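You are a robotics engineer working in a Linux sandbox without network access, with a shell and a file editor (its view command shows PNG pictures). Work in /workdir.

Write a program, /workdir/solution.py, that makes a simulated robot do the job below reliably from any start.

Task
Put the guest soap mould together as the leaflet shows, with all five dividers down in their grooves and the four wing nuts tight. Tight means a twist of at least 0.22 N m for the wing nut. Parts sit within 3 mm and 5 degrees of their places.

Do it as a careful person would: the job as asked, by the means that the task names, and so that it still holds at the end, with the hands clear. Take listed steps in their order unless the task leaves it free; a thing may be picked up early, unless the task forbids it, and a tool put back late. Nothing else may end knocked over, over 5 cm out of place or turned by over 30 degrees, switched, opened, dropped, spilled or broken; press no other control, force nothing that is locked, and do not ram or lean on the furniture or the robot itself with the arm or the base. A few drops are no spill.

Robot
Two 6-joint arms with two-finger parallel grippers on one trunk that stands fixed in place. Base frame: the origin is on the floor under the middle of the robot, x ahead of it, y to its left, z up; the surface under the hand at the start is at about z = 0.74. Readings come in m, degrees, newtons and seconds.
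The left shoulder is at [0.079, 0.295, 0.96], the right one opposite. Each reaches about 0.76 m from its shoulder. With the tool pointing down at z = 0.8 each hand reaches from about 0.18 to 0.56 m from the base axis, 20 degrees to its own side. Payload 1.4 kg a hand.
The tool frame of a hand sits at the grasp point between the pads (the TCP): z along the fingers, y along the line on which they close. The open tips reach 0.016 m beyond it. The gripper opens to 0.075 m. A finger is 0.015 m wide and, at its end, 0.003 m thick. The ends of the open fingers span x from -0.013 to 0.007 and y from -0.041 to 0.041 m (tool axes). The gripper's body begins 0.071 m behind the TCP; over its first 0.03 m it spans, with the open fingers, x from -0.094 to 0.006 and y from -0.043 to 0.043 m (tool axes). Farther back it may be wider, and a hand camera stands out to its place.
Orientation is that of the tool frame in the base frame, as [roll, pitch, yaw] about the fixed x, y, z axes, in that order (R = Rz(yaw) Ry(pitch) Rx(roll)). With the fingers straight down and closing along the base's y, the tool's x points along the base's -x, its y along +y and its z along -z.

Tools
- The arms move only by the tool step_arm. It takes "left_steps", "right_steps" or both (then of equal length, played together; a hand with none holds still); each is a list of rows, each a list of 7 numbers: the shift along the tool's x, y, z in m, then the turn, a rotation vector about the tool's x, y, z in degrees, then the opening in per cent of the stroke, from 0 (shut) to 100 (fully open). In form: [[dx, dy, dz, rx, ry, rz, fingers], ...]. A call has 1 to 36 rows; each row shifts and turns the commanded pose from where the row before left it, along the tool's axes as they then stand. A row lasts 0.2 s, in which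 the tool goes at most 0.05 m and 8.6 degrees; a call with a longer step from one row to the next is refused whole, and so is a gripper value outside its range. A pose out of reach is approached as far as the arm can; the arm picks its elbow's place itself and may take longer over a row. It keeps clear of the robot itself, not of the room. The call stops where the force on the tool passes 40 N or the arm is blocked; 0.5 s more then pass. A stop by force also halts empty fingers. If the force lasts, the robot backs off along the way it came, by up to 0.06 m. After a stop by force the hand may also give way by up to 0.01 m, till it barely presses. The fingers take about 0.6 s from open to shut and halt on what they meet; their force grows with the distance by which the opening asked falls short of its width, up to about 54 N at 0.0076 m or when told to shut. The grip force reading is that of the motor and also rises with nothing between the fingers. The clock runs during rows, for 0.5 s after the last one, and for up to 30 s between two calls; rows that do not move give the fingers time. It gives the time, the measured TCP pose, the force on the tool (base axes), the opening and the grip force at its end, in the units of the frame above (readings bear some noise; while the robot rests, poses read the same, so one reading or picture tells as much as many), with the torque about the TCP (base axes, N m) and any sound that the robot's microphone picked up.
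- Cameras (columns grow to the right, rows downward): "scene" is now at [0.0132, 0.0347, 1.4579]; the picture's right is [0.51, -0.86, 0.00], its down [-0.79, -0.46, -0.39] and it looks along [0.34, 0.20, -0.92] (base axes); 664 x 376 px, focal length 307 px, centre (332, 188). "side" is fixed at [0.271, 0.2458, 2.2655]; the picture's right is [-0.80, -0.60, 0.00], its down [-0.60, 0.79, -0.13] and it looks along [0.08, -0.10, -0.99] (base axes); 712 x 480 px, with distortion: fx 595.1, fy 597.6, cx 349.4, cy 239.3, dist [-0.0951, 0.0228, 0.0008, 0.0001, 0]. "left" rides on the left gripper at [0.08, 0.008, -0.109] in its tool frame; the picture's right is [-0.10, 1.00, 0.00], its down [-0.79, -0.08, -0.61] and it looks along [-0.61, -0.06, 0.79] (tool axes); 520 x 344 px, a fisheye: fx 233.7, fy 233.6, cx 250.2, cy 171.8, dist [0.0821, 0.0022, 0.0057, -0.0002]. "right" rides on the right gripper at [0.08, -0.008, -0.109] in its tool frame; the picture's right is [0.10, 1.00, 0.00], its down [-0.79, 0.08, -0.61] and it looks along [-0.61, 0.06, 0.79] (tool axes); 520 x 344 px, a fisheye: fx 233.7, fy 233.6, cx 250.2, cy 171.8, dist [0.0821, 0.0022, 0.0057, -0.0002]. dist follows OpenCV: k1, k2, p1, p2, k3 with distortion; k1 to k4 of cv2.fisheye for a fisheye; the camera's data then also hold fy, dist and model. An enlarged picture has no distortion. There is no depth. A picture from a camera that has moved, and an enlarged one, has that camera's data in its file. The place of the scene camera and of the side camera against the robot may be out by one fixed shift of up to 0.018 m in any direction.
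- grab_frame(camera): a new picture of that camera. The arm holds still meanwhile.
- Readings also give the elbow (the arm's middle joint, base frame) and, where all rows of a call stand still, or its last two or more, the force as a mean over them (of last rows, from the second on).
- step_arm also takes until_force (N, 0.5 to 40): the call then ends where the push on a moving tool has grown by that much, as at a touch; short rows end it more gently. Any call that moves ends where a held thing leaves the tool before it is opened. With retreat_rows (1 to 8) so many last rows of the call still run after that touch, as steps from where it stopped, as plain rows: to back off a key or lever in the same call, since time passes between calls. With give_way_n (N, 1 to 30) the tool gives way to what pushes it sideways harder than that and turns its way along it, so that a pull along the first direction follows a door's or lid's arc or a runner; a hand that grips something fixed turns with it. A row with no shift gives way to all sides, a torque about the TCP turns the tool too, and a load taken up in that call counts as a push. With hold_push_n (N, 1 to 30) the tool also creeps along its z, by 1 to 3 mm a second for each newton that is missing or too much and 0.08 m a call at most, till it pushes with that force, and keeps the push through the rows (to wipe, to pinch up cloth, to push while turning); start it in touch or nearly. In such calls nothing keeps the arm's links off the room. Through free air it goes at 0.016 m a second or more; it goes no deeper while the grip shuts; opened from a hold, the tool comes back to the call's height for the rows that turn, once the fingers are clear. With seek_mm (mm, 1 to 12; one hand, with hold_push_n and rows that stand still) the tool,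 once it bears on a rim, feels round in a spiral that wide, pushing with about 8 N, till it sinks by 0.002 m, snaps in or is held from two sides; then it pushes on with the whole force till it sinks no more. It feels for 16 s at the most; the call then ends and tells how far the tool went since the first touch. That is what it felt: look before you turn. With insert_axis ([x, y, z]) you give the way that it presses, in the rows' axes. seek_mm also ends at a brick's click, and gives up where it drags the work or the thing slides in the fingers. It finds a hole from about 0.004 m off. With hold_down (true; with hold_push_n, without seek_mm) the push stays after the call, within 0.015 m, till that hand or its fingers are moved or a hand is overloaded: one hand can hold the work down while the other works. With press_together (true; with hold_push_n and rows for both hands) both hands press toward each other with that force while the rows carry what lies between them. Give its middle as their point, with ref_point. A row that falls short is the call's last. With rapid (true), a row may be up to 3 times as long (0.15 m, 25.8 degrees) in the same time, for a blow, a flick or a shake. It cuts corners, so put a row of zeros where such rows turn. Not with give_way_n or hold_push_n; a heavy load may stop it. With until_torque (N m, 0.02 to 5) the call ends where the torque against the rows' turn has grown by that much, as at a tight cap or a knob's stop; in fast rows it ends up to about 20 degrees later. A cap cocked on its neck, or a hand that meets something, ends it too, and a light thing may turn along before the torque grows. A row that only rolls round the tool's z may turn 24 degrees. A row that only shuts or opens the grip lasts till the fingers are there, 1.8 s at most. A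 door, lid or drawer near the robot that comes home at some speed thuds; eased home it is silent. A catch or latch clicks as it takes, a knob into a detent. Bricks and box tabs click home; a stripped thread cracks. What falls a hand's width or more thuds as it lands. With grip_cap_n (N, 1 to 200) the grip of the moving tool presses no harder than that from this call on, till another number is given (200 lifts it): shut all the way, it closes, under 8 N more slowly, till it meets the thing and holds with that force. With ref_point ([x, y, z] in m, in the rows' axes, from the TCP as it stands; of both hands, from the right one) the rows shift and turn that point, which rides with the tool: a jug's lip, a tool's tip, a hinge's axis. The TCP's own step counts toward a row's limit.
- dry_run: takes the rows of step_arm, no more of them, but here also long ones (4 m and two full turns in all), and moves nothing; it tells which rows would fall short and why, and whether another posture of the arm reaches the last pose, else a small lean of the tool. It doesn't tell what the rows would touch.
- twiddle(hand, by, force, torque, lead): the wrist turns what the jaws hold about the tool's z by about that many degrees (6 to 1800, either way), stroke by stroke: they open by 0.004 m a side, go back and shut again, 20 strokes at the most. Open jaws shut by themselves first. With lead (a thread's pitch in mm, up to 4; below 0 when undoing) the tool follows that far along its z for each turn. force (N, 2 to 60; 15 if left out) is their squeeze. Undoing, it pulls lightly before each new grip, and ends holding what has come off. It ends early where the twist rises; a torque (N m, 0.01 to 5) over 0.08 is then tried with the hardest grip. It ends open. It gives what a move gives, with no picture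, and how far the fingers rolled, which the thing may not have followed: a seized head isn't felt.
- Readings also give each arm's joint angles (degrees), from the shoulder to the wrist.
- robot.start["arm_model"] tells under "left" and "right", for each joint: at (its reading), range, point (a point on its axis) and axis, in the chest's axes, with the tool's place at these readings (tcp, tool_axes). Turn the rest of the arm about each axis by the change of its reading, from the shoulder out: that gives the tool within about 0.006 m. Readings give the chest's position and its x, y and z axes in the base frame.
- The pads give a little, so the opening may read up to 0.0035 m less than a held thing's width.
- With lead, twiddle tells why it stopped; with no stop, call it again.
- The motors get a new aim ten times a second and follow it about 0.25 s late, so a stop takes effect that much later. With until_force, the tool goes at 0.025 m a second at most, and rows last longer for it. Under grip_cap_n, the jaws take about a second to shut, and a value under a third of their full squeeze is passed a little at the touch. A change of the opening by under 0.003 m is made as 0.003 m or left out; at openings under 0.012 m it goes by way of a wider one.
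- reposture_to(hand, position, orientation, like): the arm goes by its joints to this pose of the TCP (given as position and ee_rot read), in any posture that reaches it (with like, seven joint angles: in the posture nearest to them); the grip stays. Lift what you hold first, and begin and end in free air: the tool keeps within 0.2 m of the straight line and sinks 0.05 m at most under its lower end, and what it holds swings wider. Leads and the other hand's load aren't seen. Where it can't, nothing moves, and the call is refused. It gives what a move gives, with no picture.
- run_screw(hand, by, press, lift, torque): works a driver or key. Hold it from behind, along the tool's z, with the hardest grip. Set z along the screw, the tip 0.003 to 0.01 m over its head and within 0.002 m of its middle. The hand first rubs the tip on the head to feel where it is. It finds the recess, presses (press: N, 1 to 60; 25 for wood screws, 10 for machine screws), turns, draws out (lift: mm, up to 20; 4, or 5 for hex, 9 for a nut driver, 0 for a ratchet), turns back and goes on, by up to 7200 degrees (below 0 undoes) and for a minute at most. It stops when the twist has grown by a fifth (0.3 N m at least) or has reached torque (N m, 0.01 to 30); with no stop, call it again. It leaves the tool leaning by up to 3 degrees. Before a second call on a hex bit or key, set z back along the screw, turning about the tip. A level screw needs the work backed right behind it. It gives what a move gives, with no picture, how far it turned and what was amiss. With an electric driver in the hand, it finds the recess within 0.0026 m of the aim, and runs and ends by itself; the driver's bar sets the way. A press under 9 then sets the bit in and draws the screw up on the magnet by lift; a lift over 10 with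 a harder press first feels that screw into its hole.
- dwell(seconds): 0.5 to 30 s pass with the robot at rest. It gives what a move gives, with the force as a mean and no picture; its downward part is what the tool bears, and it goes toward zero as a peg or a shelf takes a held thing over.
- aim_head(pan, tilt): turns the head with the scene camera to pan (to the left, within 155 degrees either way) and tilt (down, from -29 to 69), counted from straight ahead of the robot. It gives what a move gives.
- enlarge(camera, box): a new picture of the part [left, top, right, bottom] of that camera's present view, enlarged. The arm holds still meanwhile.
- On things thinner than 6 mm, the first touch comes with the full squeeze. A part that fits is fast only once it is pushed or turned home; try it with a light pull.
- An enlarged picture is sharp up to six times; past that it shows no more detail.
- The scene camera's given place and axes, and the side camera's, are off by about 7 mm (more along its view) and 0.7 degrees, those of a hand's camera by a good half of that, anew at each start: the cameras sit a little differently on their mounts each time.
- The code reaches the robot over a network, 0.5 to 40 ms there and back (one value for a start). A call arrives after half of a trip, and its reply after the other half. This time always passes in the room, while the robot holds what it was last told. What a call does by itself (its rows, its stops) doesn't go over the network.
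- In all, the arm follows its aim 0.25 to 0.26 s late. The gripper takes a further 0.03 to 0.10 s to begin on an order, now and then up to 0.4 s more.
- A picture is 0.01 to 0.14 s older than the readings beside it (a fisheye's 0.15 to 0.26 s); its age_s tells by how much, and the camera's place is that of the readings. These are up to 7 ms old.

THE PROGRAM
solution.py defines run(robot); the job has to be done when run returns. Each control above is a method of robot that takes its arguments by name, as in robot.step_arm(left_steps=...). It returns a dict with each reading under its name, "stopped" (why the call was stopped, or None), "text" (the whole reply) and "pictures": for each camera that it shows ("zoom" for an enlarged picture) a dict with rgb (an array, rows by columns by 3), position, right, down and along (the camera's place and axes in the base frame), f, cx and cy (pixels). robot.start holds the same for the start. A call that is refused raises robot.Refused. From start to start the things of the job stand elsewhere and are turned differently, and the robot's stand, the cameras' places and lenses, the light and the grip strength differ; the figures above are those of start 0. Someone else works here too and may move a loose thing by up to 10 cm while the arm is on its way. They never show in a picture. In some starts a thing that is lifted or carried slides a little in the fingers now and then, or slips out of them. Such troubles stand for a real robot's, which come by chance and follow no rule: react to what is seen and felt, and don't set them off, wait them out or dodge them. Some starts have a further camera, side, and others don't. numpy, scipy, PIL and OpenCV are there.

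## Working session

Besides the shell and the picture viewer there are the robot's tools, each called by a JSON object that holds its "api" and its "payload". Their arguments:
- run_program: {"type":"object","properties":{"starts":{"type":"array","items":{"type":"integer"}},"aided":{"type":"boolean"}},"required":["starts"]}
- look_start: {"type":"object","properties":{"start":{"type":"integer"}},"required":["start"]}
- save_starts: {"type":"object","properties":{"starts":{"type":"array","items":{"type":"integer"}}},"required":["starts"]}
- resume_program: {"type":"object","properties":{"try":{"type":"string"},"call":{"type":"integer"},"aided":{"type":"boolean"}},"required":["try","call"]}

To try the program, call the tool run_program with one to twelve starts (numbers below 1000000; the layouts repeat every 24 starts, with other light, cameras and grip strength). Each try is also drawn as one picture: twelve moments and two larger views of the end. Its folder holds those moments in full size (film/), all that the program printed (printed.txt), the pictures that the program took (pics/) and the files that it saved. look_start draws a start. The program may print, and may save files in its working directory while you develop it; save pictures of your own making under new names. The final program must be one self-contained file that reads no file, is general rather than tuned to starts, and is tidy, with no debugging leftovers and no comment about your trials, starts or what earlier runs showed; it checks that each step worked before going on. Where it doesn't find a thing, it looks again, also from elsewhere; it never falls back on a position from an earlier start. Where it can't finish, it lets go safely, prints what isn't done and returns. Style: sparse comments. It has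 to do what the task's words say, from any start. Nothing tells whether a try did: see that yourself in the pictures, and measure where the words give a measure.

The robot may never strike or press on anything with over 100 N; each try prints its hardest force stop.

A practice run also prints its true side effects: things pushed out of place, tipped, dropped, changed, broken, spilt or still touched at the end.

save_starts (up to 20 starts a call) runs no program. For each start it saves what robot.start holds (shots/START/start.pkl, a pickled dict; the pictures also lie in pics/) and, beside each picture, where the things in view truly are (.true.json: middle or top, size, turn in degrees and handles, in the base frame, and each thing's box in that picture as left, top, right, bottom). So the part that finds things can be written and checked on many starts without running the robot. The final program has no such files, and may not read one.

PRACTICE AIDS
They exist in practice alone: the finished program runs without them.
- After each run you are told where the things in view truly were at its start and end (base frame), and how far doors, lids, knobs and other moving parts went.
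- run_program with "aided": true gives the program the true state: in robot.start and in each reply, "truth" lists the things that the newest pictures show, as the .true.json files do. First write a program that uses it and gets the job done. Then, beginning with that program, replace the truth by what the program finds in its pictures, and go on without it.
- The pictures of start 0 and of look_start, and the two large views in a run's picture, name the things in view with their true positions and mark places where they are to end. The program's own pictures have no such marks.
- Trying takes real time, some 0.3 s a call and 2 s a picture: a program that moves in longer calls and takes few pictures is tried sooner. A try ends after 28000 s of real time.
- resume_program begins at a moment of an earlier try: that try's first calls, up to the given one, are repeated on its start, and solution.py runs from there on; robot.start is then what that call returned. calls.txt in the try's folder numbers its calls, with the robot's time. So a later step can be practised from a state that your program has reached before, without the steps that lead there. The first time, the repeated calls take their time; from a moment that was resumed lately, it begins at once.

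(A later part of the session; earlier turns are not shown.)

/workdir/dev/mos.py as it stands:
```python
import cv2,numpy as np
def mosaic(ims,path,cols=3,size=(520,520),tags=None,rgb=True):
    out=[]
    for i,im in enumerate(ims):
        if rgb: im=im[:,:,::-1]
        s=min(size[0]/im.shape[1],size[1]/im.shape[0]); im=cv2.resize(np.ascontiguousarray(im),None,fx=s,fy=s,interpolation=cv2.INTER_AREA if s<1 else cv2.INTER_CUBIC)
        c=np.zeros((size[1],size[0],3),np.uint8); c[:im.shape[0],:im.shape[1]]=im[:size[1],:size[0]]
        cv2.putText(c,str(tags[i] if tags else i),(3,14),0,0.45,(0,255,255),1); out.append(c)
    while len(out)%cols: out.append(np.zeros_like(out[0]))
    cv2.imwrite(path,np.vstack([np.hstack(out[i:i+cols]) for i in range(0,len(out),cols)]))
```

```bash
cd /workdir; cat solution.py; cat dev/aid.py; cat dev/lib.py; cat dev/sub.py; wc -l src/*
```

```text
exec(open('/workdir/dev/aid.py').read())
def run(robot):
    try:
        job=Job(Counted(robot)); job.begin(); job.fetch_base(); job.assemble()
    except Exception: log(traceback.format_exc())
exec(open('/workdir/dev/lib.py').read())
import traceback
LOG=open('log.txt','w'); NPIC=[0]; T0=time.time(); CALLS=[0]
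def log(*a): print('%4d %4d'%(time.time()-T0,CALLS[0]),*a,file=LOG,flush=True)
START=int(os.getcwd().split('start')[-1].split('_')[0]) if 'start' in os.getcwd() else 0
def snap(fit,view,tag):
    NPIC[0]+=1; mosaic([draw(fit,p) for p in view.pictures],f'fit{NPIC[0]:03d}.jpg',cols=len(view.pictures),size=(900,700) if len(view.pictures)>1 else (1040,690))
_fit=Eyes.fit
def fit_logged(self,arm,view,*a,tag='',**k):
    T=arm.tool.T.copy(); old={p:p.T.copy() for p in self.parts}; f=_fit(self,arm,view,*a,**k); snap(f,view,tag)
    log(f'  . fit{NPIC[0]}',arm.hand[0],(untwist(inv(T)@arm.tool.T)/U).round(1),' '.join('%s:%.2f/%d'%(p.kind[:2],*f.support(p)) for p in f.nodes[1:] if sum(m['rim'].sum() for m in f.matches if m['part'] is p)>15))
    if arm.held and arm.held in f.nodes: log('  .    held change',untwist(inv(old[arm.held])@arm.held.T)/U,'sd',np.sqrt(np.diag(f.doubt(arm.held)))/U,'%.2f/%d'%f.support(arm.held))
    return f
Eyes.fit=fit_logged
def say(m):
    g=GRASPS[m.part.kind]; return '%s%s %s c%.1f dx%d l%d%s'%(m.part.kind,'>%d'%m.slot if m.slot is not None else ' RELAY',m.arm.hand[0],m.cost,g.along[m.grasp],g.lean[m.grasp],' tip%d/%d'%tuple(np.round(m.tip[::2]/DEG)) if m.tip is not None and m.tip.any() else '') if m.arm else 'impossible '+m.part.kind
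class Counted:
    def __init__(s,r): s.r=r; s.start=r.start; s.Refused=r.Refused
    def __getattr__(s,n):
        f=getattr(s.r,n)
        def g(**k):
            CALLS[0]+=1; r=f(**k)
            extra=[l for l in r.get('text','').split('\n') if 'sound' in l or 'heard' in l]
            if r.get('stopped') or extra: log('  !',n,r.get('stopped'),extra)
            return r
        return g
def checkpoint(job):
    st=dict(parts=[(p.kind,p.T,p.slot,p.nominal,job.parts.index(p.parent) if p.parent in job.parts else None) for p in job.parts],
        arms=[{k:v for k,v in a.__dict__.items() if k in('chain','calibration','aim','q','slack','opening','width')}|dict(cam=a.camera.T,tool=a.tool.T) for a in job.arms],
        done=[p.done for p in job.parts],place=job.place,pulls=job.pulls_left,mount=job.survey.mount,head=job.survey.head,hues=job.eyes.hues,cam=job.survey.camera.T,clutter=job.survey.clutter,table=job.survey.table,working=job.working and job.working.hand,calibrated=[a.hand for a in job.calibrated])
    for a in st['arms']: a['chain']=a['chain'].__dict__; a['calibration']=(a['calibration'].state,a['calibration'].cov)
    import gzip; pickle.dump(st,gzip.open(f'cp{CALLS[0]}.pkl','wb',1)); log('checkpoint')
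def restore(robot,path):
    import gzip; st=pickle.load(gzip.open(path,'rb')); reply=robot.start; robot.start=pickle.load(open(f'/workdir/shots/{START%24}/start.pkl','rb'))
    CALLS[0]=int(path.split('cp')[-1][:-4]); job=Job(robot)
    for k,T,slot,nom,_ in st['parts']: p=Part(k,T); p.slot=slot; p.nominal=nom; job.parts.append(p)
    for p,r in zip(job.parts,st['parts']): p.parent=None if r[4] is None else job.parts[r[4]]
    for a,d in zip(job.arms,st['arms']):
        a.chain.__dict__.update(d.pop('chain')); a.calibration.state,a.calibration.cov=d.pop('calibration'); a.camera.T=d.pop('cam'); a.tool.T=d.pop('tool'); a.__dict__.update(d)
    for p,d in zip(job.parts,st.get('done',[p.slot is not None for p in job.parts])): p.done=d
    job.place,job.pulls_left,job.survey.mount,job.survey.head=st.get('place',job.base.T),st.get('pulls',0),st.get('mount',np.eye(4)),st.get('head')
    job.eyes.hues=st['hues']; job.survey.camera=Node(st['cam']); job.survey.clutter=st['clutter']; job.survey.table=st['table']
    job.working=([a for a in job.arms if a.hand==st['working']]+[None])[0]; job.calibrated=[a for a in job.arms if a.hand in st['calibrated']]
    return job
import glob,pickle,json,sys,os,time
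for _f in sorted(glob.glob('/workdir/src/*.py')): exec(compile(open(_f).read(),_f,'exec'))
sys.path.insert(0,'/workdir/dev')
from mos import mosaic
np.set_printoptions(precision=2,suppress=True,linewidth=200)
def truth(s):
    T={}
    for f in glob.glob(f'/workdir/shots/{s%24}/pics/*.true.json'):
        for t in json.load(open(f))['things']: T[(t['name'],tuple(t['centre']))]=t
    return [T[k] for k in sorted(T)]
KEY={'mould base':'base','long mould wall':'long','short mould wall':'short','clamp bar':'bar','long divider':'yellow','short divider':'blue','wing nut':'nut'}
def true_parts(things,S):
    out=[]
    for t in things:
        k=KEY[t['name']]
        if k in S: out.append(Node(flat(*t['centre'][:2],t['yaw']*DEG,t['foot_top_z'][0]),S[k]))
    return out
def draw(fit,picture,z=2):
    im=cv2.resize(np.clip(picture.rgb,0,255).astype(np.uint8),None,fx=z,fy=z,interpolation=cv2.INTER_CUBIC)
    for m in fit.matches:
        if m['picture'] is not picture: continue
        uv=picture.project(apply(inv(m['view'].camera.world)@m['part'].world,m['X']))
        ok=(m['worth']>0.15)&(np.abs(m['error'])<np.hypot(0.8,0.5*MM*m['scale']))
        for p,o,r in zip(uv,ok,m['rim']):
            cv2.circle(im,tuple(int(v) for v in ((p+0.5)*z-0.5)*16),16,((0,255,0) if r else (0,255,255)) if o else ((255,0,0) if r else (255,0,255)),-1,cv2.LINE_AA,4)
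    return im
PAL=np.array([(0,90,0),(120,120,120),(255,170,80),(130,40,20),(255,255,0),(0,80,255),(255,0,255),(255,255,255),(0,0,0),(0,0,0)],np.float32)
def classmap(p):
    c=p.classify(p.rgb).copy(); c[...,GREY]-=c[...,WHITE]+c[...,BLACK]; c[...,STEEL]=0
    return np.clip(c@PAL,0,255).astype(np.uint8)
def add_rack(parts,S):
    dv=[p for p in parts if 'divider' in p.shape.name]
    c=np.mean([p.T[:3,3] for p in dv],0); parts.append(Node(flat(c[0],c[1],yaw_of(dv[0].T)),S['rack'])); return parts
def group_shots(o):
    G=[]
    for tag,r,p in o:
        if p.get('model')=='fisheye': G.append([p])
        else: G[-1].append(p)
    return G
S=SHAPES
def wire(im,picture,Tc,part,z=1,col=(255,0,0),others=None):
    e=visible_edges(part,View(Node(Tc),[]),others or [part]); uv=picture.project(apply(inv(Tc)@part.world,e['X']))
    for p in uv[picture.inside(uv)]: cv2.circle(im,tuple(int(v) for v in ((p+0.5)*z-0.5)*16),16,col,-1,cv2.LINE_AA,4)
def hull(im,picture,Tc,T,solid,z=1,col=(255,255,0)):
    c=solid.corners; X=np.vstack([c[i]+(c[j]-c[i])*np.linspace(0,1,8)[:,None] for i in range(len(c)) for j in range(i)])
    uv=picture.project(apply(inv(Tc)@T,X)); h=cv2.convexHull(np.clip((uv+0.5)*z-0.5,-9999,9999).astype(np.float32)); cv2.polylines(im,[(h*16).astype(np.int32)],True,col,1,cv2.LINE_AA,4)
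def bright(picture,z=1): return cv2.resize(np.clip(255*(picture.rgb/255.)**0.65,0,255).astype(np.uint8),None,fx=z,fy=z,interpolation=cv2.INTER_CUBIC)
def read_pose(r,h): return pose(Rotation.from_euler('xyz',r[h+'_ee_rot'],degrees=True).as_matrix(),r[h+'_position'])
MOUNT={}
_st=pickle.load(open('/workdir/shots/0/start.pkl','rb'))
for _h in HANDS: MOUNT[_h]=inv(read_pose(_st,_h))@Picture(_st['pictures'][_h]).given
U=sigmas(1,1,1,1,1,1)
def sub(f,a,b,n=1):
    f=f if '/' in f else [x for x in __import__('glob').glob('/workdir/src/*.py') if x.split('/')[-1].startswith(f)][0]
    s=open(f).read(); assert a in s,(f,a); assert n!=1 or s.count(a)==1,(f,a,s.count(a)); open(f,'w').write(s.replace(a,b) if n!=1 else s.replace(a,b,1))
   101 src/a_base.py
   210 src/b_shapes.py
   354 src/c_vision.py
    57 src/d_chain.py
   208 src/e_arm.py
    97 src/f_world.py
   240 src/g_survey.py
   330 src/h_plan.py
   276 src/i_hands.py
   111 src/i_mate.py
   109 src/i_nut.py
   121 src/j_job.py
  2214 total
```

```bash
cd /workdir; cat src/a_base.py src/b_shapes.py
```

```text
"""Assembles the guest soap mould with both arms, guided by model fits to the camera pictures."""
from functools import cached_property, lru_cache
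from itertools import product

import cv2
import numpy as np
from scipy.optimize import linear_sum_assignment
from scipy.spatial import ConvexHull
from scipy.spatial.transform import Rotation

MM = 0.001
DEG = np.pi / 180
TABLE = 0.74
HANDS = ("left", "right")
UP = np.array([0.0, 0.0, 1.0])


class Trouble(Exception):
    pass


class Lost(Trouble):
    """A part is not where it was believed to be."""


class Stuck(Trouble):
    """No move is known that would bring the job further."""


# ---------------------------------------------------------------- geometry

def rot(v):
    return cv2.Rodrigues(np.asarray(v, float))[0]


def rotvec(R):
    return Rotation.from_matrix(R).as_rotvec()


def pose(R=None, p=None):
    T = np.eye(4)
    if R is not None:
        T[:3, :3] = R
    if p is not None:
        T[:3, 3] = p
    return T


def shift(x=0.0, y=0.0, z=0.0):
    return pose(p=(x, y, z))


def turn(x=0.0, y=0.0, z=0.0):
    return pose(rot((x, y, z)))


def flat(x, y, yaw, z=TABLE):
    return pose(rot((0, 0, yaw)), (x, y, z))


def inv(T):
    return pose(T[:3, :3].T, -T[:3, :3].T @ T[:3, 3])


def apply(T, X):
    return np.asarray(X, float) @ T[:3, :3].T + T[:3, 3]


def twist(v):
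    return pose(rot(v[3:]), v[:3])


def untwist(T):
    return np.r_[T[:3, 3], rotvec(T[:3, :3])]


def yaw_of(T):
    return np.arctan2(T[1, 0], T[0, 0])


def wrap(a, period=2 * np.pi):
    return (a + period / 2) % period - period / 2


def unit(v):
    return v / np.maximum(np.linalg.norm(v, axis=-1, keepdims=True), 1e-12)


def nearest_rotation(M):
    u, _, v = np.linalg.svd(M)
    return u @ v


def blend(A, B, t):
    return A @ twist(t * untwist(inv(A) @ B))


def sigmas(*v):
    """Three lengths in mm and three angles in degrees."""
    return np.array(v, float) * ([MM] * 3 + [DEG] * 3)



# ---------------------------------------------------------------- shapes

GREEN, GREY, WOOD, BROWN, YELLOW, BLUE, OTHER, WHITE, BLACK, STEEL = range(10)
PLAIN, HOLE, ROD, RING = range(4)

PLATE = 19 * MM
WALL_H = 42 * MM
BAR_H = 15 * MM
HUB_H = 8.8 * MM
STUD_X, STUD_Y, STUD_TOP = 108.3 * MM, 72.2 * MM, 87 * MM
CELL_X, CELL_Y, END_X = 43.3 * MM, 21.65 * MM, 91.1 * MM
SLOT, WIDE_SLOT = (4.3 * MM, 3.85 * MM), (13.1 * MM, 4.9 * MM)
RACK_PITCH, RACK_FLOOR = 35 * MM, 6 * MM
STROKE = 75 * MM
TIP = 16 * MM


class Solid:
    """A convex body."""

    def __init__(self, corners):
        self.corners = np.array(corners, float)
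        self.planes = np.unique(ConvexHull(self.corners).equations.round(7), axis=0)

    def blocks(self, eye, X, inset):
        start = self.planes[:, :3] @ eye + self.planes[:, 3] + inset
        rate = (X - eye) @ self.planes[:, :3].T
        with np.errstate(divide="ignore", invalid="ignore"):
            t = -start / rate
        enter = np.where(rate < 0, t, 0.0).max(1)
        leave = np.where(rate >= 0, t, 1.0).min(1)
        return np.maximum(enter, 0) < np.minimum(leave, 1)

    def distance(self, X):
        return (X @ self.planes[:, :3].T + self.planes[:, 3]).max(-1)


def box(x0, x1, y0, y1, z0, z1):
    return Solid([(x, y, z) for x in (x0, x1) for y in (y0, y1) for z in (z0, z1)])


def post(x, y, z0, z1, radius):
    return Solid([(x + radius * np.cos(t), y + radius * np.sin(t), z) for t in np.arange(10) * np.pi / 5 for z in (z0, z1)])


class Shape:
    """Points along a part's edges, each with its direction and the normals of the two faces that meet there."""

    def __init__(self, name, colour, size, spacing=3.1 * MM):
        self.name, self.colour, self.size, self.spacing = name, colour, np.array(size) * MM, spacing
        self.rows = np.zeros((0, 15))
        self.solids = []

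    def add(self, P, along, a, b, radius, kind=PLAIN, colour=None):
        n = len(P)
        tail = [radius, kind, self.colour if colour is None else colour]
        self.rows = np.vstack([self.rows, np.hstack([P] + [np.broadcast_to(v, (n, 3)) for v in (along, a, b, tail)])])

    def edge(self, p, q, a, b, radius, kind=PLAIN, colour=None):
        p, q = np.array(p, float), np.array(q, float)
        length = np.linalg.norm(q - p)
        trim = min(0.25 * length, 0.4 * self.spacing)
        s = np.linspace(trim, length - trim, max(int(length / self.spacing) + 2, 4 if length > 3 * MM else 1)) / length
        self.add(p + s[:, None] * (q - p), (q - p) / length, a, b, radius, kind, colour)

    def prism(self, outline, lo, hi, radius, frame=np.eye(3)):
        """An anticlockwise outline, drawn out along the third of the frame's axes."""
        pts = np.array(outline, float) @ frame[:2]
        w = frame[2]
        steps = unit(np.roll(pts, -1, 0) - pts)
        normals = np.cross(steps, np.cross(frame[0], frame[1]))
        for i, p in enumerate(pts):
            q = pts[(i + 1) % len(pts)]
            self.edge(p + lo * w, q + lo * w, -w, normals[i], radius)
            if hi is not None:
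                self.edge(p + hi * w, q + hi * w, w, normals[i], radius)
                if normals[i - 1] @ steps[i] < -0.5:
                    self.edge(p + lo * w, p + hi * w, normals[i - 1], normals[i], radius)

    def ring(self, x, y, z, radius, kind=HOLE, colour=None, n=20):
        t = np.arange(n) * 2 * np.pi / n
        out = np.c_[np.cos(t), np.sin(t), np.zeros(n)]
        self.add(radius * out + (x, y, z), np.cross(UP, out), UP, -out if kind == HOLE else out, 0.0, kind, colour)

    def rod(self, x, y, z0, z1, radius):
        for side in (1, -1):
            self.edge((x, y, z0), (x, y, z1), (side, 0, 0), (0, 0, 0), radius, ROD, STEEL)

    @cached_property
    def hull(self):
        return Solid(np.vstack([solid.corners for solid in self.solids]))

    def block(self):
        (l, w, h) = self.size
        return box(-l / 2, l / 2, -w / 2, w / 2, 0, h)


UPRIGHT = np.array([(1.0, 0, 0), (0, 0, 1), (0, 1, 0)])


def rectangle(l, w):
    return [(-l / 2, -w / 2), (l / 2, -w / 2), (l / 2, w / 2), (-l / 2, w / 2)]


def wall(name, size, grooves):
    """The grooves (middle, width, depth) are on the +y side."""
    s = Shape(name, WOOD, size)
    s.grooves = np.array(grooves)
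    right, y = s.size[:2] / 2
    left = -right
    outline = rectangle(*s.size[:2])[:3]
    s.solids.append(box(left, right, -y, y - max(g[2] for g in grooves), 0, WALL_H))
    for x, w, d in sorted(grooves, reverse=True):
        outline += [(x + w / 2, y), (x + w / 2, y - d), (x - w / 2, y - d), (x - w / 2, y)]
        s.solids.append(box(x + w / 2, right, -y, y, 0, WALL_H))
        right = x - w / 2
    s.solids.append(box(left, right, -y, y, 0, WALL_H))
    s.prism(outline + [(left, y)], 0, WALL_H, 0.5 * MM)
    return s


def long_wall():
    s = wall("long wall", (244, 18, 42), [(k * CELL_X, *SLOT) for k in (-1, 0, 1)] + [(k * END_X, *WIDE_SLOT) for k in (-1, 1)])
    for k in (-1, 1):
        s.ring(k * STUD_X, 0, WALL_H - 0.8 * MM, 3.7 * MM)
    return s


def divider(name, colour, length, cuts, from_top):
    s = Shape(name, colour, (length, 3.2, 50.4))
    (l, t, _), h = s.size / 2, s.size[2]
    w, c, z = 2.2 * MM, 1.8 * MM, 24.5 * MM
    outline = [(-l, 0), (l, 0), (l, h)]
    for x in sorted(cuts, reverse=True):
        outline += [(x + w + c, h), (x + w, h - c), (x + w, z), (x - w, z), (x - w, h - c), (x - w - c, h)]
    outline.append((-l, h))
    if not from_top:
        outline = [(x, h - z) for x, z in outline[::-1]]
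    s.prism(outline, -t, t, 0.3 * MM, UPRIGHT)
    s.solids.append(s.block())
    return s


def plank(name, size):
    s = Shape(name, BROWN, size)
    s.prism(rectangle(*s.size[:2]), 0, s.size[2], 0.7 * MM)
    s.solids.append(s.block())
    return s


def clamp_bar():
    s = plank("clamp bar", (172.2, 30, 15))
    for k in (-1, 1):
        s.ring(k * STUD_Y, 0, BAR_H - 0.8 * MM, 3.85 * MM)
    return s


def mould_base():
    s = Shape("base", GREY, (248, 176, 19))
    s.prism(rectangle(*s.size[:2]), 3 * MM, PLATE, 2 * MM)
    s.solids.append(s.block())
    for x in (-STUD_X, STUD_X):
        for y in (-STUD_Y, STUD_Y):
            s.rod(x, y, PLATE + 2 * MM, STUD_TOP - 2 * MM, 3 * MM)
            s.ring(x, y, STUD_TOP, 2 * MM, RING, STEEL, 12)
            s.solids.append(post(x, y, PLATE, STUD_TOP, 3 * MM))
    return s


def wing_nut():
    s = Shape("wing nut", STEEL, (34, 15, 18), 1.3 * MM)
    s.ring(0, 0, HUB_H - 0.3 * MM, 7.0 * MM, RING, n=36)
    s.ring(0, 0, HUB_H - 0.4 * MM, 3.3 * MM, n=24)
    s.prism([(7.4 * MM * np.cos(t), 7.4 * MM * np.sin(t)) for t in np.arange(30) * np.pi / 15], 0, None, 0.3 * MM)
    s.rod(0, 0, 0.5 * MM, HUB_H - 0.5 * MM, 7.2 * MM)
    s.solids.append(post(0, 0, 0, HUB_H - 0.4 * MM, 7.3 * MM))
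    wing = np.array([(6.5, 2.6), (10.9, 3.2), (16.7, 9.2), (17, 15), (13.6, 18), (9.3, 17.1), (5.8, 8.4)]) * MM
    for outline in (wing, wing[::-1] * (-1, 1)):
        s.prism(outline, -1.7 * MM, 1.7 * MM, 0.4 * MM, UPRIGHT)
        s.solids.append(Solid([(x, y, z) for x, z in outline for y in (-1.7 * MM, 1.7 * MM)]))
    return s


def finger(side):
    """In the tool's frame with the jaws shut; sections are (z, x from, x to, thickness)."""
    s = Shape("finger", BLACK, (0, 0, 0), 1.0 * MM)
    sections = np.array(FINGER) * MM
    rings = [[(x, side * y, z) for x in (x0, x1) for y in (0, t)] for z, x0, x1, t in sections]
    s.solids = [Solid(a + b) for a, b in zip(rings, rings[1:])]
    (slant, _, inner, outer), (slant2, _, _, outer2) = rings[:2]
    X, Y = np.array([1.0, 0, 0]), np.array([0.0, side, 0])
    s.edge(outer, outer2, X, Y, 0.3 * MM)
    s.edge(inner, outer, X, UP, 0.3 * MM)
    s.edge(inner, slant, -Y, UP, 0.3 * MM)
    s.edge(slant, slant2, -Y, unit(UP - X), 0.3 * MM)
    return s


FINGER = [(16, -3, 5, 3), (-4, -23, 6, 6.5), (-26, -46, 6.5, 15), (-52, -75, 7, 24), (-75, -90, 7, 24)]
SHAPES = dict(base=mould_base(), long=long_wall(), bar=clamp_bar(), nut=wing_nut(), rack=plank("rack", (70, 168.5, 19)),
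              short=wall("short wall", (135, 12, 42), [(k * CELL_Y, *SLOT) for k in (-1, 1)]),
              yellow=divider("long divider", YELLOW, 177, (-CELL_X, 0, CELL_X), True),
              blue=divider("short divider", BLUE, 132.9, (-CELL_Y, CELL_Y), False))
FINGERS = {side: finger(side) for side in (-1, 1)}
PALM = Shape("palm", BLACK, (0, 0, 0))
PALM.solids.append(box(-0.094, 0.006, -0.045, 0.045, -0.2, -0.064))
MOULD = Shape("mould", WOOD, (248, 176, 72))
MOULD.solids += [MOULD.block()] + [box(k * 0.093, k * 0.124, -0.088, 0.088, 0, 0.088) for k in (-1, 1)]
```

```bash
cd /workdir; cat src/c_vision.py
```

```text
# ---------------------------------------------------------------- pictures

# Hues as (log red/green, log blue/green), counted from the table's hue: class, two ends of a line, spread.
HUES = [(GREEN, (-0.01, 0.02), (0.02, -0.06), 0.04), (GREY, (0.11, 0.14), (0.20, -0.08), 0.045),
        (WOOD, (0.29, -0.24), (0.58, -0.95), 0.075), (BROWN, (0.32, 0.03), (0.55, -0.27), 0.055),
        (YELLOW, (0.30, -1.05), (0.42, -2.6), 0.10), (BLUE, (-0.08, 0.36), (-0.65, 0.85), 0.10),
        (OTHER, (0.38, 0.16), (0.9, 0.45), 0.04), (OTHER, (-0.25, -0.25), (-0.9, -0.75), 0.08),
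        (OTHER, (0.25, 0.5), (0.8, 1.2), 0.08)]


def hue_table():
    a, b = np.meshgrid(np.arange(-100, 101) / 100, np.arange(-280, 131) / 100, indexing="ij")
    X = np.dstack([a, b])
    table = np.zeros(a.shape + (OTHER + 1,))
    for kind, p, q, spread in HUES:
        p, d = np.array(p), np.subtract(q, p)
        along = np.clip((X - p) @ d / (d @ d), 0, 1)
        table[..., kind] += (1 + np.sum((X - p - along[..., None] * d) ** 2, -1) / (4 * spread ** 2)) ** -4.0
    table[..., OTHER] += 1e-4
    return (table / table.sum(-1, keepdims=True)).astype(np.float32)


HUE_TABLE = hue_table()


def log_colour(rgb):
    v = np.log(rgb + 4.0)
    return v[..., 0] - v[..., 1], v[..., 2] - v[..., 1], v[..., 1]


class Picture:
    def __init__(self, shot, hue=None):
        self.rgb = cv2.GaussianBlur(shot["rgb"].astype(np.float32), (0, 0), 0.7)
        self.size = np.array(self.rgb.shape[1::-1])
        self.focal = np.array([shot["f"], shot.get("fy", shot["f"])])
        self.centre = np.array([shot["cx"], shot["cy"]]) - 0.5
        self.fisheye = shot["dist"] if shot.get("model") == "fisheye" else None
        self.given = pose(nearest_rotation(np.array([shot["right"], shot["down"], shot["along"]]).T), shot["position"])
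        self.find_table(hue)

    def find_table(self, hue):
        """The table's hue and brightness set the white balance."""
        a, b, light = (v.ravel() for v in log_colour(cv2.resize(self.rgb, None, fx=0.25, fy=0.25, interpolation=cv2.INTER_AREA)))
        lit = light > 3.4
        if hue is None:
            count = np.histogram2d(a[lit], b[lit], bins=(50, 70), range=((-0.35, 0.15), (-0.55, 0.15)))[0]
            count = cv2.GaussianBlur(count, (0, 0), 1.5)
            peaks = np.argwhere((count == cv2.dilate(count, np.ones((5, 5)))) & (count > 0.12 * count.max()))
            hue = peaks[0] / 100 + (-0.345, -0.545) if len(peaks) else np.array([-0.12, -0.2])
        near = lit & (np.hypot(a - hue[0], (b - hue[1]) / 1.5) < 0.045)
        self.hue = np.array([np.median(a[near]), np.median(b[near])]) if near.mean() > 0.03 else hue
        self.light = np.median(light[near]) if near.mean() > 0.03 else np.percentile(light, 60) - 0.3

    def classify(self, rgb):
        a, b, light = log_colour(rgb)
        i = np.clip((a - self.hue[0]) * 100 + 100.5, 0, 200).astype(int)
        j = np.clip((b - self.hue[1]) * 100 + 280.5, 0, 410).astype(int)
        p = HUE_TABLE[i, j]
        light = light - self.light
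        white = p[..., GREY] * np.clip((light + 0.35) / 0.3, 0, 1)
        black = (p[..., GREY] + 0.5 * p[..., OTHER]) * np.clip((-0.3 - light) / 0.3, 0, 1)
        p[..., BROWN] += p[..., WOOD] * np.clip((-0.7 - light) / 0.3, 0, 1) * (b - self.hue[1] > -0.42)
        return np.concatenate([p, np.stack([white, black, np.ones_like(white)], -1)], -1)

    @cached_property
    def grain(self):
        """The direction of the edges as a doubled angle, of length one where they are clear."""
        gx, gy = (cv2.Sobel(self.rgb, -1, *d, scale=0.125) for d in ((1, 0), (0, 1)))
        xx, yy, xy = (gx * gx).sum(2), (gy * gy).sum(2), (gx * gy).sum(2)
        return np.dstack([xx - yy, 2 * xy]) / (xx + yy + (0.018 * (np.linalg.norm(self.rgb, axis=2) + 25)) ** 2)[..., None]

    def project(self, X):
        """Pixels of points given in the camera's frame."""
        if self.fisheye is None:
            return X[..., :2] / np.maximum(X[..., 2:], 1e-4) * self.focal + self.centre
        r = np.maximum(np.hypot(X[..., 0], X[..., 1]), 1e-9)
        t = np.arctan2(r, X[..., 2])
        bent = t * np.polyval(np.r_[self.fisheye[::-1], 1.0], np.minimum(t * t, 2.0))
        return X[..., :2] * (bent / r)[..., None] * self.focal + self.centre

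    def inside(self, uv, margin=0):
        ok = np.all((uv >= margin) & (uv <= self.size - 1 - margin), -1)
        if self.fisheye is not None:
            ok &= np.linalg.norm((uv - self.centre) / self.focal, axis=-1) < 1.12
        return ok

    def sample(self, uv):
        uv = uv.astype(np.float32)
        return cv2.remap(self.rgb, uv[..., 0], uv[..., 1], cv2.INTER_LINEAR, borderMode=cv2.BORDER_REPLICATE)


# ---------------------------------------------------------------- model fitting

class Node:
    """A frame or a part, placed relative to its parent, with a belief about where it is."""

    def __init__(self, T, shape=None, parent=None):
        self.T, self.shape, self.parent = T, shape, parent

    @property
    def world(self):
        return self.T if self.parent is None else self.parent.world @ self.T

    def chain(self):
        return [self] + ([] if self.parent is None else self.parent.chain())

    def attach(self, parent):
        T = self.world
        self.parent, self.T = parent, T if parent is None else inv(parent.world) @ T


class View:
    """Pictures taken from one place; `hiding` are bodies that are in the way but are not fitted."""

    def __init__(self, camera, pictures, hiding=()):
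        self.camera, self.pictures, self.hiding = camera, pictures, list(hiding)


def hidden(part, eye, X, inset):
    T = inv(part.world)
    eye, X = apply(T, eye), apply(T, X)
    near = part.shape.hull.blocks(eye, X, inset)
    if near.any() and len(part.shape.solids) > 1:
        near[near] = np.any([solid.blocks(eye, X[near], inset) for solid in part.shape.solids], 0)
    return near


def visible_edges(part, view, others):
    """The part's edge points that the camera sees: place, outward direction (part's frame), kind and colour."""
    rows = part.shape.rows
    eye = apply(inv(part.world), view.camera.world[:3, 3])
    P, along, a, b = rows[:, :3], rows[:, 3:6], rows[:, 6:9], rows[:, 9:12]
    radius, kind = rows[:, 12:13], rows[:, 13]
    sight = unit(eye - P)
    fa, fb = np.sum(a * sight, 1), np.sum(b * sight, 1)
    out = unit(np.cross(along, sight))
    rod, hole = kind == ROD, kind == HOLE
    out *= np.where(rod, a[:, 0], np.sign(np.sum(out * np.where(hole[:, None], b, a + b), 1)))[:, None]
    rim = np.minimum(fa, fb) < 0.0
    held = part.parent is not None and part.parent is view.camera.parent and part.shape.colour != BLACK
    bisector = unit(a + b)
    axis = P - radius * bisector / np.maximum(np.sum(bisector * a, 1, keepdims=True), 0.5)
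    X = np.where(rod[:, None], P + radius * out, axis + radius * np.where(rim[:, None], out, bisector))
    keep = np.where(hole | (kind == RING), fa > 0.3, rod | np.where(rim, np.maximum(fa, fb) > 0.0, np.minimum(fa, fb) > (0.05 if held else 0.15)))
    keep &= np.abs(np.sum(along * sight, 1)) < 0.96
    index = np.flatnonzero(keep)
    world = apply(part.world, X[index])
    exempt = (kind[index] != PLAIN) & (part.shape.colour != STEEL)
    eye = view.camera.world[:3, 3]
    beyond = world + 0.12 * unit(world - eye) + 0.001 * out[index] @ part.world[:3, :3].T
    seen = ~hidden(part, eye, world, 0.45 * MM) | exempt
    alike = np.zeros(len(index), bool)
    for other in others:
        if other is not part:
            seen &= ~hidden(other, eye, world, -0.3 * MM)
            if other.shape.colour == part.shape.colour:
                alike |= hidden(other, eye, beyond, 0.0)
    for other in view.hiding:
        seen &= ~hidden(other, eye, world, -1.0 * MM)
    index, alike = index[seen], alike[seen]
    return dict(X=X[index], along=along[index], out=out[index], rim=rim[index] & ~alike & (kind[index] == PLAIN),
                kind=kind[index], colour=rows[index, 14].astype(int), freedom=np.sqrt(1 - 0.97 * held * out[index, 1] ** 2))


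def find_edges(picture, T, edges, reach):
    """Looks across each edge point for the nearest likely edge of the picture, within about `reach` metres."""
    X = apply(T, edges["X"])
    uv = picture.project(X)
    tangent = unit(picture.project(X + 1e-4 * edges["along"] @ T[:3, :3].T) - uv)
    normal = np.c_[-tangent[:, 1], tangent[:, 0]]
    scale = np.sum((picture.project(X + 1e-4 * edges["out"] @ T[:3, :3].T) - uv) * normal, 1) / 1e-4
    normal *= np.sign(scale)[:, None]
    scale = np.abs(scale)
    index = np.flatnonzero(picture.inside(uv, 4) & (X[:, 2] > 0.02))
    if not len(index):
        return None
    uv, tangent, normal, scale = uv[index], tangent[index], normal[index], scale[index]
    spread = np.clip(np.maximum(reach * edges["freedom"][index], 0.45 * MM) * scale, 1.0, 45)
    half = int(np.ceil(2 * spread.max())) + 4
    s = np.arange(-half, half + 1.0)
    line = uv[:, None] + s[None, :, None] * normal[:, None]
    width = np.clip(0.0004 * scale, 0.7, 3)[:, None, None] * tangent[:, None]
    rgb = sum(picture.sample(line + k * width) for k in (-1, 0, 1)) / 3
    slope = np.linalg.norm(rgb[:, 2:] - rgb[:, :-2], axis=2)
    contrast = (slope / (np.linalg.norm(rgb[:, 1:-1], axis=2) + 25))[:, 2:-2]
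    classes = picture.classify(rgb)
    colour = edges["colour"][index, None]
    own = np.take_along_axis(classes, colour[..., None], 2)[..., 0]
    own = own + (colour == YELLOW) * 0.4 * classes[..., WOOD] + (colour == BROWN) * 0.3 * classes[..., WOOD]
    inner = np.maximum.reduce([own[:, :-6], own[:, 1:-5], own[:, 2:-4]])
    outer = np.minimum(own[:, 6:], own[:, 5:-1])
    darker = rgb[:, 5:-1].sum(2) < rgb[:, 1:-5].sum(2)
    rim, kind = edges["rim"][index, None], edges["kind"][index, None]
    fits = np.where(rim, inner * (1 - 0.92 * outer), np.where(kind == HOLE, inner * darker, 0.5 * np.minimum(inner, np.maximum(outer, 0.2))))
    fits = np.where(colour == STEEL, 0.8, fits)
    s = s[3:-3]
    peak = (slope[:, 2:-2] >= slope[:, 1:-3]) & (slope[:, 2:-2] > slope[:, 3:-1]) & picture.inside(line[:, 3:-3], 1)
    worth = peak * fits * np.clip((contrast - 0.015) / 0.08, 0, 1)
    score = worth * (0.6 + contrast) * np.exp(-0.5 * (s / spread[:, None]) ** 2) * (np.abs(s) <= 2 * spread[:, None] + 0.5)
    best = score.argmax(1)
    k = np.arange(len(best))
    lo, mid, hi = (slope[k, best + i] for i in (1, 2, 3))
    offset = s[best] + np.clip(0.5 * (lo - hi) / np.minimum(lo - 2 * mid + hi, -1e-6), -0.5, 0.5)
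    return dict(index=index, normal=normal, scale=scale, uv=uv + offset[:, None] * normal,
                worth=np.where(score[k, best] > 0, worth[k, best], 0.0))


class Fit:
    """Moves the loose nodes until the parts' edges lie on those in the views.

    `loose` maps a node to its sigmas or covariance, or to a pair of that and its expected pose.
    """

    def __init__(self, views, parts, loose, scenery=(), reaches=(4, 2, 1, 0.5)):
        self.nodes = list(loose)
        self.priors = [v if isinstance(v, tuple) else (v, n.T.copy()) for n, v in loose.items()]
        others = list(parts) + [p for p in scenery if p not in parts]
        edges = None
        for i, reach in enumerate(reaches):
            if i % 2 == 0:
                edges = [(view, part, visible_edges(part, view, others)) for view in views for part in parts]
            self.matches = []
            for view, part, e in edges:
                for picture in view.pictures:
                    m = find_edges(picture, inv(view.camera.world) @ part.world, e, reach * MM)
                    if m is not None:
                        m.update(view=view, part=part, picture=picture, X=e["X"][m["index"]], rim=e["rim"][m["index"]],
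                                 across=np.abs(e["along"][m["index"], 0]) < 0.99)
                        self.matches.append(m)
            for narrow in (1.0, 0.5, 0.3):
                self.step(reach * MM * narrow)

    def step(self, tolerance):
        n = 6 * len(self.nodes)
        H, g = np.zeros((n, n)), np.zeros(n)
        for m in self.matches:
            camera, picture = m["view"].camera, m["picture"]
            world = apply(m["part"].world, m["X"])
            X = apply(inv(camera.world), world)
            uv = picture.project(X)
            error = np.sum((uv - m["uv"]) * m["normal"], 1)
            slope = np.stack([np.sum((picture.project(X + 1e-5 * e) - uv) * m["normal"], 1) / 1e-5 for e in np.eye(3)], 1)
            slope = slope @ camera.world[:3, :3].T
            noise = np.hypot(0.35, m["scale"] * np.where(m["rim"], 0.10, 0.25) * MM)
            weight = m["worth"] / (1 + (error / np.hypot(noise, tolerance * m["scale"])) ** 2) ** 2 / noise ** 2 / 6
            J = np.zeros((len(X), n))
            for sign, chain in ((1, m["part"].chain()), (-1, camera.chain())):
                for node in chain:
                    if node in self.nodes:
                        k = 6 * self.nodes.index(node)
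                        local = slope @ node.world[:3, :3]
                        J[:, k:k + 6] += sign * np.hstack([local, np.cross(apply(inv(node.world), world), local)])
            H += J.T @ (J * weight[:, None])
            g += J.T @ (weight * error)
            m.update(error=error, J=J, weight=weight, slope=slope)
        for k, (node, (sigma, expected)) in enumerate(zip(self.nodes, self.priors)):
            k = slice(6 * k, 6 * k + 6)
            A = np.kron(np.eye(2), expected[:3, :3].T @ node.T[:3, :3])
            W = A.T @ np.linalg.inv(sigma if sigma.ndim == 2 else np.diag(sigma ** 2 + 1e-12))
            H[k, k] += W @ A
            g[k] += W @ untwist(inv(expected) @ node.T)
        self.cov = np.linalg.inv(H)
        for node, d in zip(self.nodes, (-self.cov @ g).reshape(-1, 6)):
            node.T = node.T @ twist(d)

    def support(self, *parts, across=False):
        """The share of the parts' outline, or of their crosswise edges, that lies on edges of the picture; and how many points do."""
        hits = [((m["worth"] > 0.15) & (np.abs(m["error"]) < np.hypot(0.8, 0.5 * MM * m["scale"])))[m["across" if across else "rim"]]
                for m in self.matches if m["part"] in parts]
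        hits = np.concatenate(hits) if hits else np.zeros(0)
        return (hits.mean() if len(hits) else 0.0), int(hits.sum())

    def doubt(self, node):
        k = 6 * self.nodes.index(node)
        return self.cov[k:k + 6, k:k + 6]


def swing_onto(view, parts, node, span=7 * DEG):
    """Turns `node` about the camera so that the parts' outlines meet their colours in the first picture."""
    picture, Tc = view.pictures[0], view.camera.world
    maps = cv2.GaussianBlur(picture.classify(picture.rgb), (0, 0), 2.0)
    X, sign, colour = [], [], []
    for part in parts:
        e = visible_edges(part, view, parts)
        for side in (-1, 1):
            X.append(apply(inv(Tc) @ part.world, e["X"] + side * 0.003 * e["out"])[e["rim"]][::3])
            colour.append(e["colour"][e["rim"]][::3])
            sign.append(np.full(len(X[-1]), -side))
    X, sign, colour = np.vstack(X), np.concatenate(sign), np.concatenate(colour)
    keep = picture.inside(picture.project(X), 10)
    X, sign, colour = X[keep], sign[keep], colour[keep]
    best = np.zeros(3)
    for half, n, rolls in ((span, 17, 5), (span / 6, 7, 5)):
        steps = np.linspace(-half, half, n)
        turns = best + np.array([(a, b, c) for a in steps for b in steps for c in np.linspace(-half, half, rolls) * 0.7])
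        uv = picture.project(X @ Rotation.from_rotvec(turns).as_matrix())
        u, v = np.clip(uv + 0.5, 0, picture.size - 1).astype(int).transpose(2, 0, 1)
        best = turns[np.argmax((maps[v, u, colour] * sign).sum(1))]
    node.T = Tc @ pose(rot(best)) @ inv(Tc) @ node.T


def grid(x=0.0, y=0.0, z=0.0, step=0.5 * MM):
    axes = [np.arange(-round(v / step), round(v / step) + 1) * step for v in (x, y, z)]
    return np.stack(np.meshgrid(*axes, indexing="ij"), -1).reshape(-1, 3)


def search(view, part, others, turns, shifts, step=0.5 * MM, picture=-1, lengthwise=1.0, reluctance=0.0):
    """Moves the part, and what it carries, by the turn and shift in its own frame at which its edges best follow the picture's."""
    picture, start = view.pictures[picture], part.T
    frame = inv(view.camera.world) @ part.world
    field = cv2.GaussianBlur(picture.grain, (0, 0), max(0.5, 0.4 * step * picture.focal[0] / np.linalg.norm(frame[:3, 3])))
    group = [(part, np.eye(4))] + [(p, p.T) for p in others if p.parent is part]
    best = (-1.0, start)
    for R in turns:
        part.T = start @ R
        edges = [(frame @ R @ T, visible_edges(p, view, others)) for p, T in group]
        X = np.vstack([apply(T, e["X"]) for T, e in edges])
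        along = np.vstack([e["along"] @ T[:3, :3].T for T, e in edges])
        weights = np.concatenate([np.where(np.abs(e["along"][:, 0]) > 0.99, lengthwise, 1.0) for _, e in edges])
        X, along, weights = (v[::1 + len(weights) // 400] for v in (X, along, weights))
        if len(X) > 10:
            t = unit(picture.project(X + 1e-4 * along) - picture.project(X))
            uv = picture.project(X + (shifts @ frame[:3, :3].T)[:, None]).astype(np.float32)
            found = cv2.remap(field, uv[..., 0], uv[..., 1], cv2.INTER_LINEAR)
            score = (found[..., 0] * (t[:, 1] ** 2 - t[:, 0] ** 2) - found[..., 1] * 2 * t[:, 0] * t[:, 1]) @ weights
            score /= max(picture.inside(picture.project(X)) @ weights, 10)
            score -= reluctance * np.sqrt(np.linalg.norm(shifts, axis=1) / 0.01 + np.linalg.norm(rotvec(R[:3, :3])) / (6 * DEG))
            best = max(best, (score.max(), start @ pose(p=shifts[score.argmax()]) @ R), key=lambda b: b[0])
    part.T = best[1]
    return best[0]


def turns_about(point, axis, degrees):
    return [pose(p=point) @ pose(rot(np.multiply(axis, a * DEG))) @ pose(p=np.negative(point)) for a in degrees]


def groove_side(view, wall, others):
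    """How much more the wall's top is notched on its grooved side than on the other, from -1 to 1."""
    picture, (x, w, d) = view.pictures[0], wall.shape.grooves.T
    contrast = []
    for side in (1, -1):
        spots = np.array([np.c_[x + k * (w / 2 + 3 * MM), side * (wall.shape.size[1] / 2 - 0.55 * d), np.full(len(x), WALL_H)] for k in (-1, 0, 1)])
        X = apply(wall.world, spots)
        uv = picture.project(apply(inv(view.camera.world), X))
        seen = picture.inside(uv, 2).all(0)
        for other in list(others) + view.hiding:
            if other is not wall:
                seen &= ~hidden(other, view.camera.world[:3, 3], X.reshape(-1, 3), -MM).reshape(3, -1).any(0)
        rgb = np.log(picture.sample(uv) + 10)
        contrast.append(np.where(seen, np.linalg.norm(rgb[::2] - rgb[1], axis=2).min(0), np.nan))
    both = np.isfinite(contrast).all(0)
    a, b = np.array(contrast)[:, both].sum(1)
    return (a - b) / (a + b + 0.15)
```

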